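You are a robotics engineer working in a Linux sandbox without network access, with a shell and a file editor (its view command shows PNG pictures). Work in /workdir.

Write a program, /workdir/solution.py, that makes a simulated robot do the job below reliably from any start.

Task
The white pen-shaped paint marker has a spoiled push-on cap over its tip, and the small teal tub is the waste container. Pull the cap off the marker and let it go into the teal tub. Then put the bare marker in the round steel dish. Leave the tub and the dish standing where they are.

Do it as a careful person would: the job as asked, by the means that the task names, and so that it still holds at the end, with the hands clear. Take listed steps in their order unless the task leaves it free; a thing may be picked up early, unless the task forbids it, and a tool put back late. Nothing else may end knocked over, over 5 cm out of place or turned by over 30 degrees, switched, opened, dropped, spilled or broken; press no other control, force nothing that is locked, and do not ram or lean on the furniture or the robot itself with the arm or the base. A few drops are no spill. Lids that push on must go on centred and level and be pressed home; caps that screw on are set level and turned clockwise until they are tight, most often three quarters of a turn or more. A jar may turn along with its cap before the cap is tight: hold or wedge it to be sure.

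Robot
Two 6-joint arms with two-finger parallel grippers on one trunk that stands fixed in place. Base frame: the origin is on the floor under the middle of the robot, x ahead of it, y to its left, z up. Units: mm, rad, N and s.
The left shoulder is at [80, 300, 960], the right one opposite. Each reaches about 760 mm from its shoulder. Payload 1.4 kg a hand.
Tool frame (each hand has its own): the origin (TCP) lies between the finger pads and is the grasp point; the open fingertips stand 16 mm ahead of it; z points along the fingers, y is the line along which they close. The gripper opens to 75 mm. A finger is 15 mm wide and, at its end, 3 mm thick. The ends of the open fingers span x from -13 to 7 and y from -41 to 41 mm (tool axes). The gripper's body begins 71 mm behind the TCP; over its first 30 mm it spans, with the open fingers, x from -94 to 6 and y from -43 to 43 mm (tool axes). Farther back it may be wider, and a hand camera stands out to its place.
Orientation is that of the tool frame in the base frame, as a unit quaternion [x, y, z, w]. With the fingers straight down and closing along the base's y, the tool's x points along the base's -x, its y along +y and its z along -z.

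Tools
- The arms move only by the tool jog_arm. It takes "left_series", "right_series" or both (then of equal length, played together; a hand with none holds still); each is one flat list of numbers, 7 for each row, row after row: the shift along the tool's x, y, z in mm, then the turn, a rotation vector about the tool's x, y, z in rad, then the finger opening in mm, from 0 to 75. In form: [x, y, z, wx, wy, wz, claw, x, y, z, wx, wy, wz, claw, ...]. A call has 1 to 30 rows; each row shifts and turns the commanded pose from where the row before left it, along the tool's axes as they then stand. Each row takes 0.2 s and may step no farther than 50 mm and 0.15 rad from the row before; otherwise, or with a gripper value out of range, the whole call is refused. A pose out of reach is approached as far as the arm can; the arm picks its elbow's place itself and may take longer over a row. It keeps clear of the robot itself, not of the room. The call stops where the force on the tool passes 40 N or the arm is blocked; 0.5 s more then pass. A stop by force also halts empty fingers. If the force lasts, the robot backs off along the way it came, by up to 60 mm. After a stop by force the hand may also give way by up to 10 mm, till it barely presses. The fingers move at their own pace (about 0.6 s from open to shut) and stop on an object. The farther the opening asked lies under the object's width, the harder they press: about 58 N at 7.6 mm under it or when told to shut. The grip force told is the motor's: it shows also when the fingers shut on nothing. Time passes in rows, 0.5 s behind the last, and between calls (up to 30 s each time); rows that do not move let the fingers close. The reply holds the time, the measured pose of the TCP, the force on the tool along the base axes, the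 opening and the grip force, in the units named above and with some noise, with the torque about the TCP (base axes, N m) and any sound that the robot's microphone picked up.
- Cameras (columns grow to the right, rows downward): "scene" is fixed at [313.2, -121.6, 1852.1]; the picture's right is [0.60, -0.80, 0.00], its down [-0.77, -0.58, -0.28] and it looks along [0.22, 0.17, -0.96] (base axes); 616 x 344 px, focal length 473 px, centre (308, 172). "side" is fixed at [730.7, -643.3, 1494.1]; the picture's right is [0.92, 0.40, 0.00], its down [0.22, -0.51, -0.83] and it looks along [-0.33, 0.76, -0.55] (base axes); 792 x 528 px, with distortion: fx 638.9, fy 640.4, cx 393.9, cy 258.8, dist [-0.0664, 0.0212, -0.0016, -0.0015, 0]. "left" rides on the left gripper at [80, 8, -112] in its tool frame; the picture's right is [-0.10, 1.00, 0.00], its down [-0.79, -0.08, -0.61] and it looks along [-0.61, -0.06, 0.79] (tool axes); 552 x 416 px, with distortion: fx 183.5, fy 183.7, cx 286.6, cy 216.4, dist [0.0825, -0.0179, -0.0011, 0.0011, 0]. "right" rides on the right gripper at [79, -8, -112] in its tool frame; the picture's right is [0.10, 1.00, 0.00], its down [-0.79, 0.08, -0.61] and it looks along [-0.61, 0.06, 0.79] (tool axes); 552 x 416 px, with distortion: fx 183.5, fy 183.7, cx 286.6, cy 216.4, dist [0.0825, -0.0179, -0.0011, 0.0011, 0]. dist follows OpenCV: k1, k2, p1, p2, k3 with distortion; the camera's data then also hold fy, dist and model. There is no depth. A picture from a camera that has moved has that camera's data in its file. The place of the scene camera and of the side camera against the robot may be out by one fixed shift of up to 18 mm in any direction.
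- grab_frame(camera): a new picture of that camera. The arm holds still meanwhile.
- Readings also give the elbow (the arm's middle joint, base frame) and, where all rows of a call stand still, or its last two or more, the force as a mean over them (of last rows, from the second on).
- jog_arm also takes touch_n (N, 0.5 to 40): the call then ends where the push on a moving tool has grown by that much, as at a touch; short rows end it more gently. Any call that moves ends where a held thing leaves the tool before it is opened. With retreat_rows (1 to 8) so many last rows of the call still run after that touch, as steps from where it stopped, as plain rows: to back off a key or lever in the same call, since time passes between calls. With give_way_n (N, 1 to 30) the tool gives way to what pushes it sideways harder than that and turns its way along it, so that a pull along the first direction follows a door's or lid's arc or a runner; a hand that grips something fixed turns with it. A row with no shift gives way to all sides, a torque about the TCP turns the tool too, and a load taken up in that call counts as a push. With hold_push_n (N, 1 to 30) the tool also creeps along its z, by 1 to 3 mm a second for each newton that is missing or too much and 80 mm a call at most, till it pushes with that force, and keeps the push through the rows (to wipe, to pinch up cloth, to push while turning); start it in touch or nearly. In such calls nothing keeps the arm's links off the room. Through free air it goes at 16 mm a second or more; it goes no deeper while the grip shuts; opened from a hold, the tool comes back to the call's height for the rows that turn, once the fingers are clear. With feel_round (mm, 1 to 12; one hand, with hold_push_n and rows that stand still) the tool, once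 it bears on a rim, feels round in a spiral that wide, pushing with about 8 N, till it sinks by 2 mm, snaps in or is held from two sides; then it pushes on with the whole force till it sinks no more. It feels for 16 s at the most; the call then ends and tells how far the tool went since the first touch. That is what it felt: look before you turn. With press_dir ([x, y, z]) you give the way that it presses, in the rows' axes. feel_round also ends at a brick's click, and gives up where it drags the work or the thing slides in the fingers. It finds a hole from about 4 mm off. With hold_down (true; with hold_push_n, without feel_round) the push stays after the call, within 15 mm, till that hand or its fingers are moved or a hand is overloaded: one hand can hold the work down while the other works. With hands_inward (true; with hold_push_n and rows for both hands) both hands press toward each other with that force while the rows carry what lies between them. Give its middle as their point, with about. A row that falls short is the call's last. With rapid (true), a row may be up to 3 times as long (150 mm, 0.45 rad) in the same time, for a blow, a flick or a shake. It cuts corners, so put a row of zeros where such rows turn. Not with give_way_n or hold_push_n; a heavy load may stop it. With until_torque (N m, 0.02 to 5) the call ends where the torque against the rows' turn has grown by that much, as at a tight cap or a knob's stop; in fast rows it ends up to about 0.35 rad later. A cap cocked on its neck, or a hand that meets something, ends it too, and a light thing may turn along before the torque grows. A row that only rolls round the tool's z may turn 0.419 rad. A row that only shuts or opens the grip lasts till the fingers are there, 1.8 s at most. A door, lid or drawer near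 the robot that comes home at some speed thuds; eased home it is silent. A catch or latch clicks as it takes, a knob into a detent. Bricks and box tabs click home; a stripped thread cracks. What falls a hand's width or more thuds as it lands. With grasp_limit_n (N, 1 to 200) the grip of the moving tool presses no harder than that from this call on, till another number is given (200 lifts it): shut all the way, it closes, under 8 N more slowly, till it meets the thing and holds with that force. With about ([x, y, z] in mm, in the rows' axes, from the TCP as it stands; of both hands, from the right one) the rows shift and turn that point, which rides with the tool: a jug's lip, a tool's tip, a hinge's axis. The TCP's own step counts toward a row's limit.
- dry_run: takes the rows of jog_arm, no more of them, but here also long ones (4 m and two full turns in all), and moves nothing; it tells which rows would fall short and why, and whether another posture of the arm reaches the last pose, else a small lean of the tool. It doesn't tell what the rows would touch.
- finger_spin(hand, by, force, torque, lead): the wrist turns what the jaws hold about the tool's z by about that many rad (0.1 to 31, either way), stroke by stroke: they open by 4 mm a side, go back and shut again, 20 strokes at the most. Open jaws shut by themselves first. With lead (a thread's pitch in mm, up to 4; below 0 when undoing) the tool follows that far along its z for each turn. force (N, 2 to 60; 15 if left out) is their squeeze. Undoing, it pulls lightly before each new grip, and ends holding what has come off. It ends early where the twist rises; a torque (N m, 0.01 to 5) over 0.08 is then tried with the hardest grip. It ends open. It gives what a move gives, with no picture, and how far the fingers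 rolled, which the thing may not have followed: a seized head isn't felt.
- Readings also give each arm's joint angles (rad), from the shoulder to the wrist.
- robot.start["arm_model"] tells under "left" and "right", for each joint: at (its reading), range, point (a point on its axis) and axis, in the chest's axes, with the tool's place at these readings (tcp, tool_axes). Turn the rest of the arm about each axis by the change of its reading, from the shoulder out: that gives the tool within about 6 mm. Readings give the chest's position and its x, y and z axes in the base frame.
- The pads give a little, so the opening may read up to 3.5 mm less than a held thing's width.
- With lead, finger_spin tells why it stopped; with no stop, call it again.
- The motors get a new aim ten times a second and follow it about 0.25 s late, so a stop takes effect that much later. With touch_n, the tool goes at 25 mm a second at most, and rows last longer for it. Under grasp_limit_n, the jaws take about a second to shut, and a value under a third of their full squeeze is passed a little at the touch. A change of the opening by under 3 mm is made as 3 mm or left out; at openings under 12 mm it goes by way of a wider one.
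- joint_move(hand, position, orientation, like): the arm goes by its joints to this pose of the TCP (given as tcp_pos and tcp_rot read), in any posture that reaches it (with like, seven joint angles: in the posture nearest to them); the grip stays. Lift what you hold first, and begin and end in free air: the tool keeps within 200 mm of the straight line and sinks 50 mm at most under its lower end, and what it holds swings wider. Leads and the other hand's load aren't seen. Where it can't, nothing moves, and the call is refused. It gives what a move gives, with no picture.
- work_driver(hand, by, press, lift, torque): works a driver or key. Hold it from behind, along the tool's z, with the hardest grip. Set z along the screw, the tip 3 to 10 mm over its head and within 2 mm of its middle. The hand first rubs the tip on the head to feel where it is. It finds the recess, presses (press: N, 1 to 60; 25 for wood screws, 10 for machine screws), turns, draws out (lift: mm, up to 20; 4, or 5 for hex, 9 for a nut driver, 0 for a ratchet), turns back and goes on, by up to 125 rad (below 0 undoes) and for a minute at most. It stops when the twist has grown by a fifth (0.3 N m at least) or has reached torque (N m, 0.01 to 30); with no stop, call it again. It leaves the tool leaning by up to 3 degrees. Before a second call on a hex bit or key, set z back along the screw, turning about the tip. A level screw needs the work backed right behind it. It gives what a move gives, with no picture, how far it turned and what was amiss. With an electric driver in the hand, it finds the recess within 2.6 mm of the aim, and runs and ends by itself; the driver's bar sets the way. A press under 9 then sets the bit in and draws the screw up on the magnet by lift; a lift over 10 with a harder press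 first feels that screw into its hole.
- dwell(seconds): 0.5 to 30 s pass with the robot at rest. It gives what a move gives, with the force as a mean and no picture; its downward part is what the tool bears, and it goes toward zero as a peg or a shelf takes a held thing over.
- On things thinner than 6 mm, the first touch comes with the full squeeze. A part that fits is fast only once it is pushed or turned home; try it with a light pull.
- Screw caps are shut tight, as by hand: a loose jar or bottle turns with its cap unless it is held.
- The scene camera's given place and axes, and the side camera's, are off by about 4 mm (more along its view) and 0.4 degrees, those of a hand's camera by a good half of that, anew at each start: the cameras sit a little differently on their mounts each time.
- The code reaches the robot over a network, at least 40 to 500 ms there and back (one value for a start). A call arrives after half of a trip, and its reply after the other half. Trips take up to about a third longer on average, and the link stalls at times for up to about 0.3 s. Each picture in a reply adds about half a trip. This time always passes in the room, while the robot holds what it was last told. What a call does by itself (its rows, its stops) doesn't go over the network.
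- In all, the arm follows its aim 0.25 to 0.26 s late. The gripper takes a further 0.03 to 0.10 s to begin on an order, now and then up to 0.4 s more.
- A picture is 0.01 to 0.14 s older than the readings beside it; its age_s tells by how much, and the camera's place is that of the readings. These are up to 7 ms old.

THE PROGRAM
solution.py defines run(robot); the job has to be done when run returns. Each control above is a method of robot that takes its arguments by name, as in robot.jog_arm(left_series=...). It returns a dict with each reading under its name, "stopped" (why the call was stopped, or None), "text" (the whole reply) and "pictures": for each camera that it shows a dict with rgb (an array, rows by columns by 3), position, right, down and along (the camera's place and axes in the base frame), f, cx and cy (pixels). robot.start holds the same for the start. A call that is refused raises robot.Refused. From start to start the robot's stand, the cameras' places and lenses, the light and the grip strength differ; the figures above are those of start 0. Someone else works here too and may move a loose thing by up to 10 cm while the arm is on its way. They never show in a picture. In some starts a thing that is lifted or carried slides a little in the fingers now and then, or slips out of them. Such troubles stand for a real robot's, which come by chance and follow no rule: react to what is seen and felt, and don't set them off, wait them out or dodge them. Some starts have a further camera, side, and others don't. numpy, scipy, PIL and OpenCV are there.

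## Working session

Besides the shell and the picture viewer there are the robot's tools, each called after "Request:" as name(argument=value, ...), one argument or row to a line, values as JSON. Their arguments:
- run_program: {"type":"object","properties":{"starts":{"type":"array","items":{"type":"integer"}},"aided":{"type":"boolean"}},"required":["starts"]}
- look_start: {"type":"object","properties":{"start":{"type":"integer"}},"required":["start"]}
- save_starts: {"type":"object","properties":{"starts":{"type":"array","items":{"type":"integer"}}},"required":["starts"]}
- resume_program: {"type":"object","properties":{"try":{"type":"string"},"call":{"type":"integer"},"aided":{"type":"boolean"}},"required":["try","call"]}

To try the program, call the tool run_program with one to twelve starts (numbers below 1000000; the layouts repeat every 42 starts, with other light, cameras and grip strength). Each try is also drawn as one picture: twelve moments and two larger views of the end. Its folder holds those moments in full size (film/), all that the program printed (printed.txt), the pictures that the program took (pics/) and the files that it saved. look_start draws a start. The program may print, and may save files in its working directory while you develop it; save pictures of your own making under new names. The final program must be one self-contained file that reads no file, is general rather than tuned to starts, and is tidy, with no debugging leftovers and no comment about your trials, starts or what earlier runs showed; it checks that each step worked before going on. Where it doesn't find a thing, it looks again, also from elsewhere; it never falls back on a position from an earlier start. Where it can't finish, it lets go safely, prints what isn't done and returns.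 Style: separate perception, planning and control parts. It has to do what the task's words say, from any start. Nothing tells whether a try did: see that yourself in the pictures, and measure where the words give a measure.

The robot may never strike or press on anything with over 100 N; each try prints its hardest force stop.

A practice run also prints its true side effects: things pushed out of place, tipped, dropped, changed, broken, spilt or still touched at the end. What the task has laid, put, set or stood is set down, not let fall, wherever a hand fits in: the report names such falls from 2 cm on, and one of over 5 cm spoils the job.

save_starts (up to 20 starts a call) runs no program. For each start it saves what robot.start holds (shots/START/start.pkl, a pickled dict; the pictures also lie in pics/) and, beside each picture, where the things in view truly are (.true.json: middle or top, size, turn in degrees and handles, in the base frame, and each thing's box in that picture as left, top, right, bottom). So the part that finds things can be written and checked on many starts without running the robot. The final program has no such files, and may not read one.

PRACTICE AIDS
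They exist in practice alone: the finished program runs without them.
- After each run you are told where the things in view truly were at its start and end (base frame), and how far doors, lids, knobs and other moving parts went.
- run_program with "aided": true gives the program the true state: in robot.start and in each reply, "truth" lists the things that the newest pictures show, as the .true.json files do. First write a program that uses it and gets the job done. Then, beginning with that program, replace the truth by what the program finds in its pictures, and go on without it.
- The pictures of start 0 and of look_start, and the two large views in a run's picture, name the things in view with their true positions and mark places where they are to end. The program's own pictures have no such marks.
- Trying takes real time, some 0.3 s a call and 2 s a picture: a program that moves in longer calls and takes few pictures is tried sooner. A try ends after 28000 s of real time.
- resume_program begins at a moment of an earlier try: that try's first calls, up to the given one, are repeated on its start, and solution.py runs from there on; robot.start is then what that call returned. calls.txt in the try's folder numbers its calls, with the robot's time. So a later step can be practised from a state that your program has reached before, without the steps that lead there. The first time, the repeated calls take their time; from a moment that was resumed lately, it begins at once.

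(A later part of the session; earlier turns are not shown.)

View /workdir/runs/026_start162/film.png

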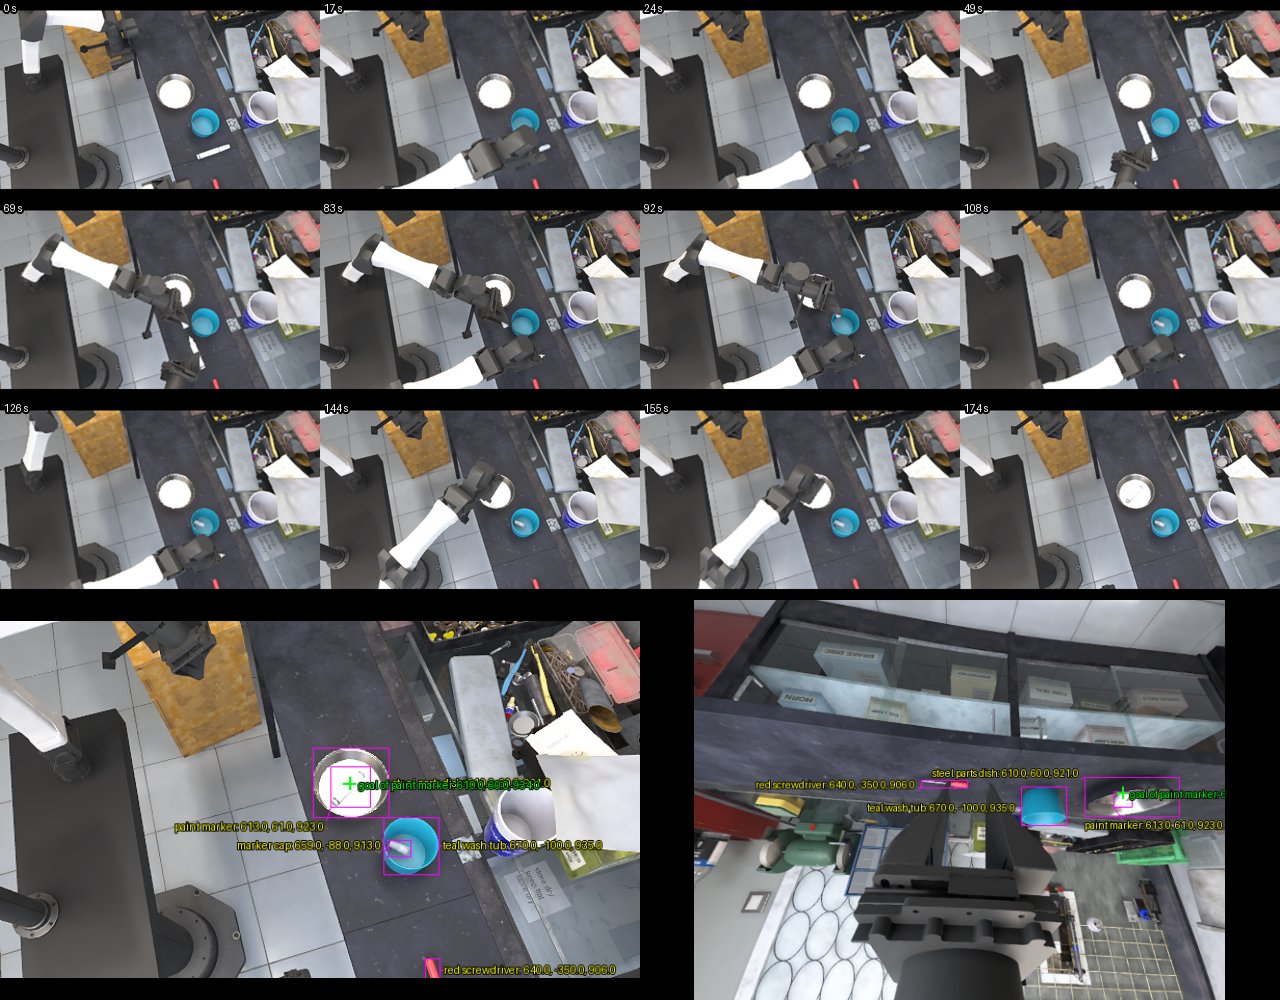

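View /workdir/runs/026_start165/film.png

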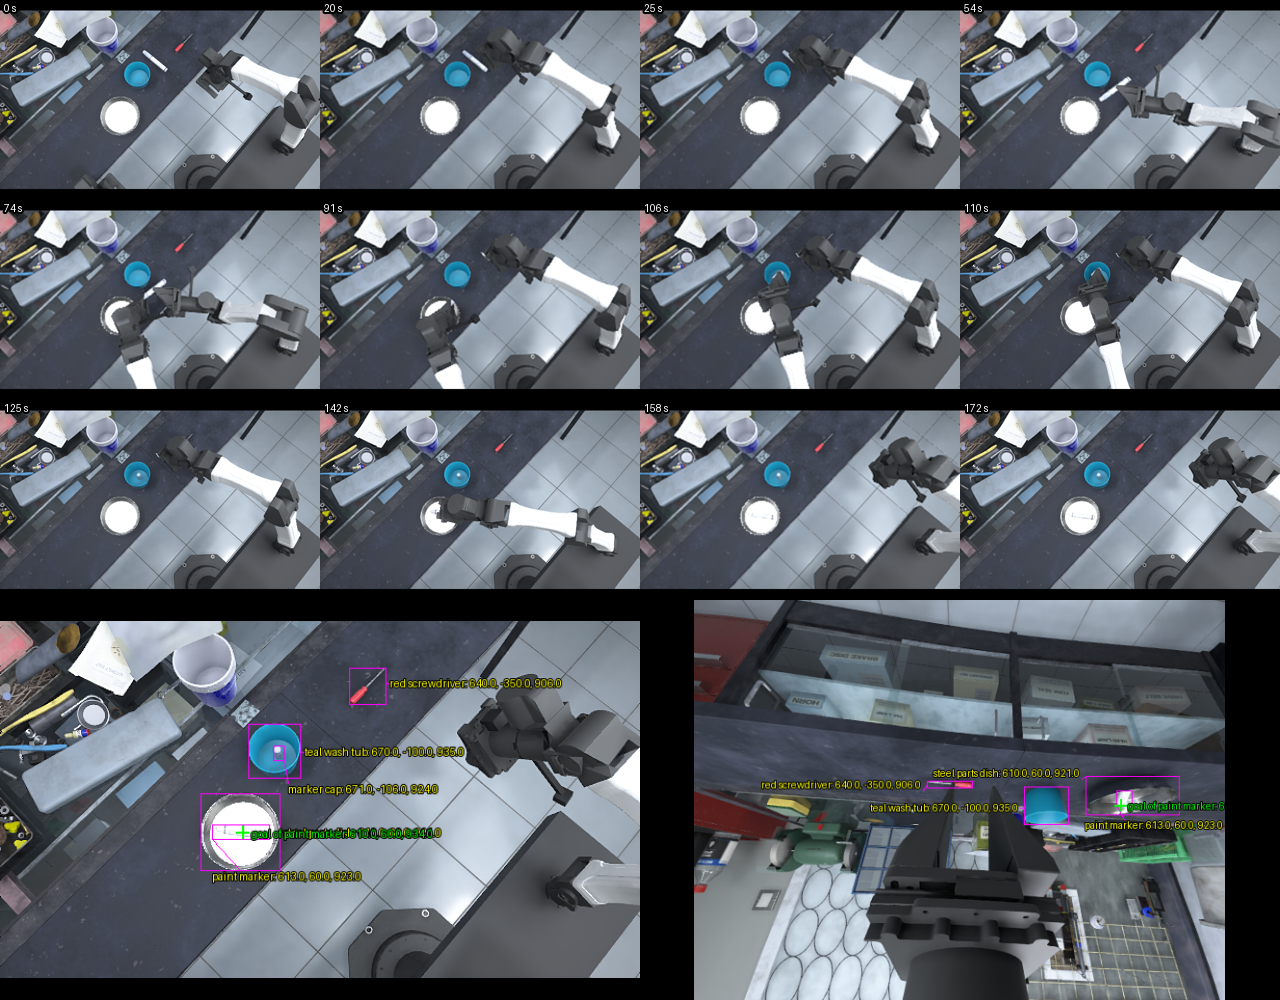

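Request:
run_program(
  starts=[7177,18291,33412,74538,120653,256779,341894,478016,593131,687257,812373,954498],
)

```text
start 7177: the program ran to its end; ended at 140 s after 87 calls; force stops 0; side effects: none; picture: runs/027_start7177/film.png
truly, at the start (base frame, mm): paint marker middle [665.0, -203.0, 909.0], turned -88.0 degrees; steel parts dish middle [610.0, 60.0, 921.0], turned -90.0 degrees; red screwdriver middle [640.0, -350.0, 906.0], turned -90.0 degrees; marker cap middle [717.0, -201.0, 909.0], turned -88.0 degrees; teal wash tub middle [670.0, -100.0, 935.0], turned -90.0 degrees
truly, at the end (base frame, mm): paint marker middle [614.0, 57.0, 923.0], turned -141.0 degrees; steel parts dish middle [610.0, 60.0, 921.0], turned -90.0 degrees; red screwdriver middle [640.0, -350.0, 906.0], turned -90.0 degrees; marker cap middle [671.0, -103.0, 924.0], turned -40.0 degrees; teal wash tub middle [670.0, -100.0, 935.0], turned -90.0 degrees
truly, parts that move: counting scale tare button slides from 0 (shut) to 2 (open) mm: -0 at the start, -0 to -0 on the way, -0 at the end
Done: the cap is in the tub, the marker in the dish.

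start 18291: the program ran to its end; ended at 180 s after 95 calls; force stops 0; side effects: none; picture: runs/027_start18291/film.png
truly, at the start (base frame, mm): paint marker middle [665.0, -253.0, 909.0], turned -88.0 degrees; steel parts dish middle [610.0, 10.0, 921.0], turned -90.0 degrees; red screwdriver middle [640.0, -400.0, 906.0], turned -90.0 degrees; teal wash tub middle [670.0, -150.0, 935.0], turned -90.0 degrees; marker cap middle [717.0, -251.0, 909.0], turned -88.0 degrees
truly, at the end (base frame, mm): paint marker middle [611.0, 8.0, 923.0], turned -65.0 degrees; steel parts dish middle [610.0, 10.0, 921.0], turned -90.0 degrees; red screwdriver middle [640.0, -400.0, 906.0], turned -90.0 degrees; teal wash tub middle [670.0, -148.0, 935.0], turned -90.0 degrees; marker cap middle [669.0, -133.0, 913.0], turned 31.0 degrees
truly, parts that move: counting scale tare button slides from 0 (shut) to 2 (open) mm: -0 at the start, -0 to -0 on the way, -0 at the end
Done: the cap is in the tub, the marker in the dish.

start 33412: the program ran to its end; ended at 168 s after 96 calls; force stops 0; side effects: none; picture: runs/027_start33412/film.png
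truly, at the start (base frame, mm): paint marker middle [715.0, -203.0, 909.0], turned -88.0 degrees; steel parts dish middle [660.0, 60.0, 921.0], turned -90.0 degrees; red screwdriver middle [690.0, -350.0, 906.0], turned -90.0 degrees; teal wash tub middle [720.0, -100.0, 935.0], turned -90.0 degrees; marker cap middle [767.0, -201.0, 909.0], turned -88.0 degrees
truly, at the end (base frame, mm): paint marker middle [665.0, 68.0, 923.0], turned -58.0 degrees; steel parts dish middle [660.0, 60.0, 921.0], turned -90.0 degrees; red screwdriver middle [690.0, -350.0, 906.0], turned -90.0 degrees; teal wash tub middle [719.0, -99.0, 935.0], turned -90.0 degrees; marker cap middle [712.0, -91.0, 913.0], turned -133.0 degrees
truly, parts that move: counting scale tare button slides from 0 (shut) to 2 (open) mm: -0 at the start, -0 to -0 on the way, -0 at the end
Done: the cap is in the tub, the marker in the dish.

start 74538: the program ran to its end; ended at 177 s after 90 calls; force stops 0; side effects: none; picture: runs/027_start74538/film.png
truly, at the start (base frame, mm): paint marker middle [715.0, -203.0, 909.0], turned -88.0 degrees; steel parts dish middle [660.0, 60.0, 921.0], turned -90.0 degrees; red screwdriver middle [690.0, -350.0, 906.0], turned -90.0 degrees; teal wash tub middle [720.0, -100.0, 935.0], turned -90.0 degrees; marker cap middle [767.0, -201.0, 909.0], turned -88.0 degrees
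truly, at the end (base frame, mm): paint marker middle [667.0, 61.0, 923.0], turned -59.0 degrees; steel parts dish middle [660.0, 60.0, 921.0], turned -90.0 degrees; red screwdriver middle [690.0, -350.0, 906.0], turned -90.0 degrees; teal wash tub middle [720.0, -100.0, 935.0], turned -90.0 degrees; marker cap middle [736.0, -106.0, 913.0], turned 2.0 degrees
truly, parts that move: counting scale tare button slides from 0 (shut) to 2 (open) mm: -0 at the start, -0 to -0 on the way, -0 at the end
Done: the cap is in the tub, the marker in the dish.

start 120653: the program ran to its end; ended at 144 s after 84 calls; force stops 0; side effects: none; picture: runs/027_start120653/film.png
truly, at the start (base frame, mm): paint marker middle [665.0, -203.0, 909.0], turned -88.0 degrees; steel parts dish middle [610.0, 60.0, 921.0], turned -90.0 degrees; red screwdriver middle [640.0, -350.0, 906.0], turned -90.0 degrees; marker cap middle [717.0, -201.0, 909.0], turned -88.0 degrees; teal wash tub middle [670.0, -100.0, 935.0], turned -90.0 degrees
truly, at the end (base frame, mm): paint marker middle [610.0, 64.0, 923.0], turned -48.0 degrees; steel parts dish middle [610.0, 60.0, 921.0], turned -90.0 degrees; red screwdriver middle [640.0, -350.0, 906.0], turned -90.0 degrees; marker cap middle [652.0, -103.0, 913.0], turned -129.0 degrees; teal wash tub middle [669.0, -99.0, 935.0], turned -90.0 degrees
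truly, parts that move: counting scale tare button slides from 0 (shut) to 2 (open) mm: -0 at the start, -0 to -0 on the way, -0 at the end
Done: the cap is in the tub, the marker in the dish.

start 256779: the program ran to its end; ended at 146 s after 88 calls; force stops 0; side effects: none; picture: runs/027_start256779/film.png
truly, at the start (base frame, mm): paint marker middle [665.0, -203.0, 909.0], turned -88.0 degrees; steel parts dish middle [610.0, 60.0, 921.0], turned -90.0 degrees; red screwdriver middle [640.0, -350.0, 906.0], turned -90.0 degrees; marker cap middle [717.0, -201.0, 909.0], turned -88.0 degrees; teal wash tub middle [670.0, -100.0, 935.0], turned -90.0 degrees
truly, at the end (base frame, mm): paint marker middle [608.0, 62.0, 923.0], turned -54.0 degrees; steel parts dish middle [610.0, 60.0, 921.0], turned -90.0 degrees; red screwdriver middle [640.0, -350.0, 906.0], turned -90.0 degrees; marker cap middle [667.0, -106.0, 924.0], turned -115.0 degrees; teal wash tub middle [670.0, -100.0, 935.0], turned -90.0 degrees
truly, parts that move: counting scale tare button slides from 0 (shut) to 2 (open) mm: -0 at the start, -0 to -0 on the way, -0 at the end
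Done: the cap is in the tub, the marker in the dish.

start 341894: the program ran to its end; ended at 159 s after 88 calls; force stops 0; side effects: none; picture: runs/027_start341894/film.png
truly, at the start (base frame, mm): paint marker middle [665.0, -203.0, 909.0], turned -88.0 degrees; steel parts dish middle [610.0, 60.0, 921.0], turned -90.0 degrees; red screwdriver middle [640.0, -350.0, 906.0], turned -90.0 degrees; marker cap middle [717.0, -201.0, 909.0], turned -88.0 degrees; teal wash tub middle [670.0, -100.0, 935.0], turned -90.0 degrees
truly, at the end (base frame, mm): paint marker middle [614.0, 59.0, 923.0], turned -36.0 degrees; steel parts dish middle [610.0, 60.0, 921.0], turned -90.0 degrees; red screwdriver middle [640.0, -350.0, 906.0], turned -90.0 degrees; teal wash tub middle [670.0, -100.0, 935.0], turned -90.0 degrees; marker cap middle [670.0, -96.0, 924.0], turned -13.0 degrees
truly, parts that move: counting scale tare button slides from 0 (shut) to 2 (open) mm: -0 at the start, -0 to -0 on the way, -0 at the end
Done: the cap is in the tub, the marker in the dish.

start 478016: the program ran to its end; ended at 180 s after 97 calls; force stops 0; side effects: none; picture: runs/027_start478016/film.png
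truly, at the start (base frame, mm): paint marker middle [665.0, -203.0, 909.0], turned -88.0 degrees; steel parts dish middle [610.0, 60.0, 921.0], turned -90.0 degrees; red screwdriver middle [640.0, -350.0, 906.0], turned -90.0 degrees; marker cap middle [717.0, -201.0, 909.0], turned -88.0 degrees; teal wash tub middle [670.0, -100.0, 935.0], turned -90.0 degrees
truly, at the end (base frame, mm): paint marker middle [610.0, 63.0, 923.0], turned -65.0 degrees; steel parts dish middle [610.0, 60.0, 921.0], turned -90.0 degrees; red screwdriver middle [640.0, -350.0, 906.0], turned -90.0 degrees; marker cap middle [662.0, -115.0, 913.0], turned -57.0 degrees; teal wash tub middle [670.0, -100.0, 935.0], turned -90.0 degrees
truly, parts that move: counting scale tare button slides from 0 (shut) to 2 (open) mm: -0 at the start, -0 to -0 on the way, -0 at the end
Done: the cap is in the tub, the marker in the dish.

start 593131: the program ran to its end; ended at 158 s after 94 calls; force stops 0; side effects: none; picture: runs/027_start593131/film.png
truly, at the start (base frame, mm): paint marker middle [665.0, -253.0, 909.0], turned -88.0 degrees; steel parts dish middle [610.0, 10.0, 921.0], turned -90.0 degrees; red screwdriver middle [640.0, -400.0, 906.0], turned -90.0 degrees; teal wash tub middle [670.0, -150.0, 935.0], turned -90.0 degrees; marker cap middle [717.0, -251.0, 909.0], turned -88.0 degrees
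truly, at the end (base frame, mm): paint marker middle [611.0, 12.0, 923.0], turned -65.0 degrees; steel parts dish middle [610.0, 10.0, 921.0], turned -90.0 degrees; red screwdriver middle [640.0, -400.0, 906.0], turned -90.0 degrees; marker cap middle [655.0, -143.0, 913.0], turned 83.0 degrees; teal wash tub middle [668.0, -150.0, 935.0], turned -90.0 degrees
truly, parts that move: counting scale tare button slides from 0 (shut) to 2 (open) mm: -0 at the start, -0 to -0 on the way, -0 at the end
Done: the cap is in the tub, the marker in the dish.

start 687257: the program ran to its end; ended at 148 s after 90 calls; force stops 0; side effects: none; picture: runs/027_start687257/film.png
truly, at the start (base frame, mm): paint marker middle [665.0, -153.0, 909.0], turned -88.0 degrees; steel parts dish middle [610.0, 110.0, 921.0], turned -90.0 degrees; red screwdriver middle [640.0, -300.0, 906.0], turned -90.0 degrees; marker cap middle [717.0, -151.0, 909.0], turned -88.0 degrees; teal wash tub middle [670.0, -50.0, 935.0], turned -90.0 degrees
truly, at the end (base frame, mm): paint marker middle [611.0, 110.0, 923.0], turned -46.0 degrees; steel parts dish middle [610.0, 110.0, 921.0], turned -90.0 degrees; red screwdriver middle [640.0, -300.0, 906.0], turned -90.0 degrees; teal wash tub middle [670.0, -50.0, 935.0], turned -90.0 degrees; marker cap middle [678.0, -53.0, 924.0], turned -35.0 degrees
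truly, parts that move: counting scale tare button slides from 0 (shut) to 2 (open) mm: -0 at the start, -0 to -0 on the way, -0 at the end
Done: the cap is in the tub, the marker in the dish.

start 812373: the program ran to its end; ended at 165 s after 83 calls; force stops 0; side effects: none; picture: runs/027_start812373/film.png
truly, at the start (base frame, mm): paint marker middle [665.0, -203.0, 909.0], turned -88.0 degrees; steel parts dish middle [610.0, 60.0, 921.0], turned -90.0 degrees; red screwdriver middle [640.0, -350.0, 906.0], turned -90.0 degrees; marker cap middle [717.0, -201.0, 909.0], turned -88.0 degrees; teal wash tub middle [670.0, -100.0, 935.0], turned -90.0 degrees
truly, at the end (base frame, mm): paint marker middle [609.0, 62.0, 923.0], turned -51.0 degrees; steel parts dish middle [610.0, 60.0, 921.0], turned -90.0 degrees; red screwdriver middle [640.0, -350.0, 906.0], turned -90.0 degrees; teal wash tub middle [670.0, -100.0, 935.0], turned -90.0 degrees; marker cap middle [676.0, -102.0, 924.0], turned -34.0 degrees
truly, parts that move: counting scale tare button slides from 0 (shut) to 2 (open) mm: -0 at the start, -0 to -0 on the way, -0 at the end
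Done: the cap is in the tub, the marker in the dish.

start 954498: the program ran to its end; ended at 185 s after 85 calls; force stops 0; side effects: none; picture: runs/027_start954498/film.png
truly, at the start (base frame, mm): paint marker middle [665.0, -153.0, 909.0], turned -88.0 degrees; steel parts dish middle [610.0, 110.0, 921.0], turned -90.0 degrees; red screwdriver middle [640.0, -300.0, 906.0], turned -90.0 degrees; marker cap middle [717.0, -151.0, 909.0], turned -88.0 degrees; teal wash tub middle [670.0, -50.0, 935.0], turned -90.0 degrees
truly, at the end (base frame, mm): paint marker middle [610.0, 116.0, 923.0], turned -54.0 degrees; steel parts dish middle [610.0, 110.0, 921.0], turned -90.0 degrees; red screwdriver middle [640.0, -300.0, 906.0], turned -90.0 degrees; marker cap middle [653.0, -48.0, 913.0], turned -127.0 degrees; teal wash tub middle [670.0, -50.0, 935.0], turned -90.0 degrees
truly, parts that move: counting scale tare button slides from 0 (shut) to 2 (open) mm: -0 at the start, -0 to -0 on the way, -0 at the end
Done: the cap is in the tub, the marker in the dish.
```

```bash
cd /workdir && for d in runs/026_* runs/027_*; do cmp -s $d/solution.py solution.py || echo "differs: $d"; done; grep -h . runs/026_*/printed.txt runs/027_*/printed.txt | sort | uniq -c; grep -nE "open\(|truth|pickle|imwrite|np\.save|np\.load" solution.py; python - <<'E'
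from PIL import Image
import glob
ds=sorted(glob.glob('/workdir/runs/027_*'))
W,H=480,268
sheet=Image.new('RGB',(W*4,H*3))
for i,d in enumerate(ds):
    f=sorted(glob.glob(d+'/film/*.png'))[-1]
    sheet.paste(Image.open(f).convert('RGB').resize((W,H)),((i%4)*W,(i//4)*H))
sheet.save('/workdir/dev/ends027.png')
E
```

```text
     24 Done: the cap is in the tub, the marker in the dish.
      1 Setback: the right hand has no hold.
```

View /workdir/dev/ends027.png

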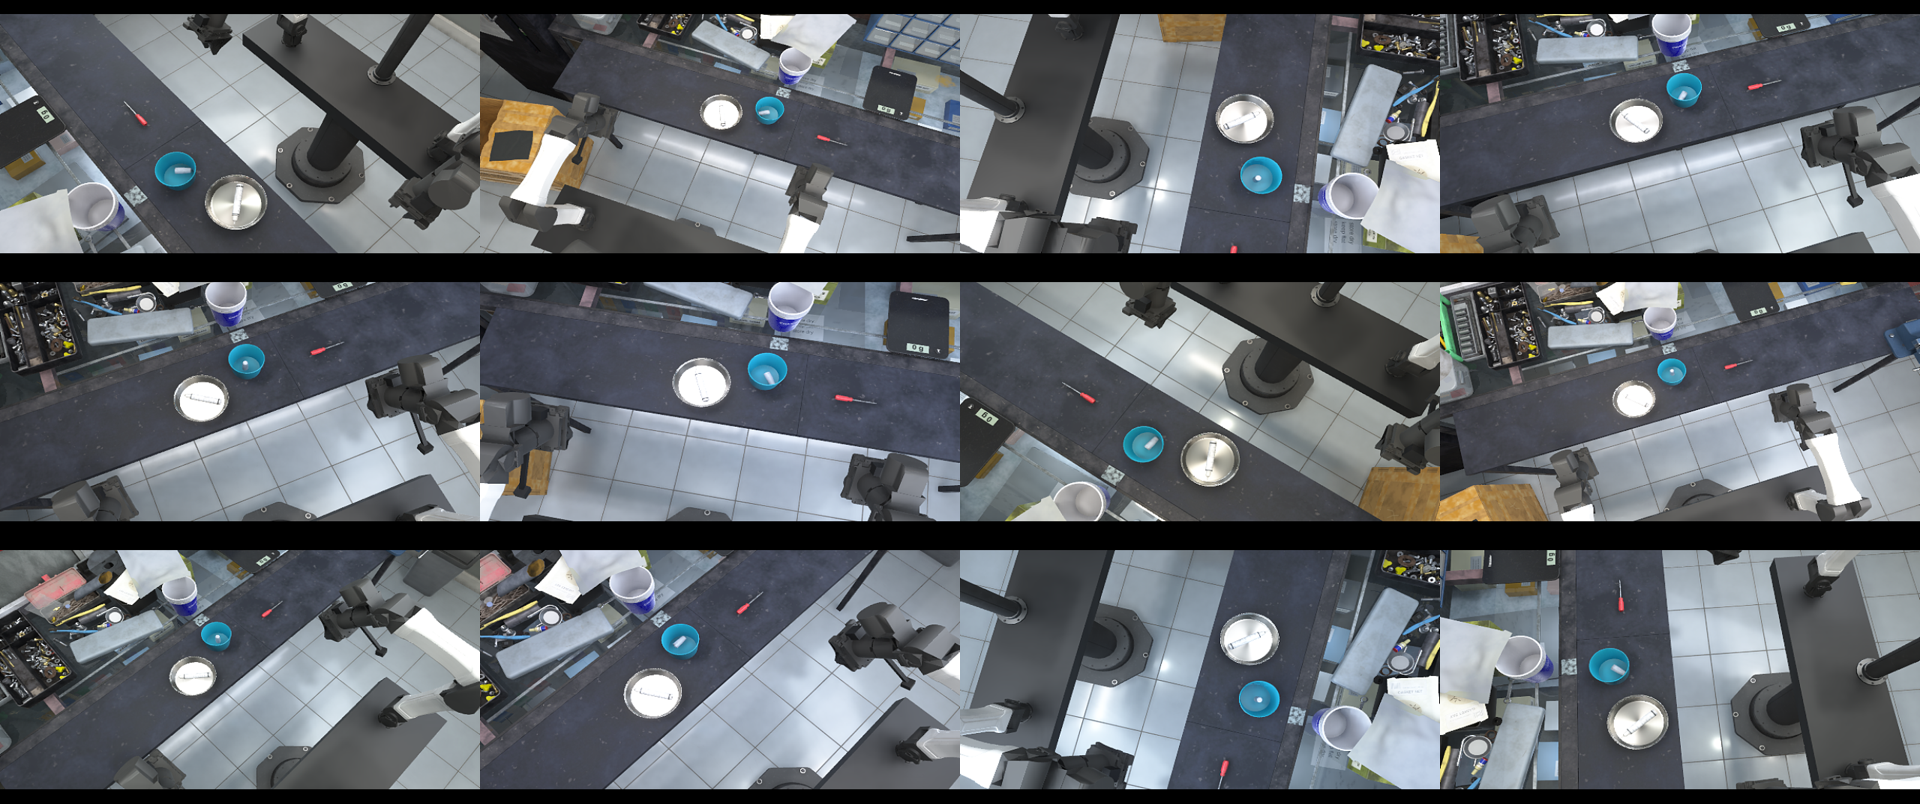

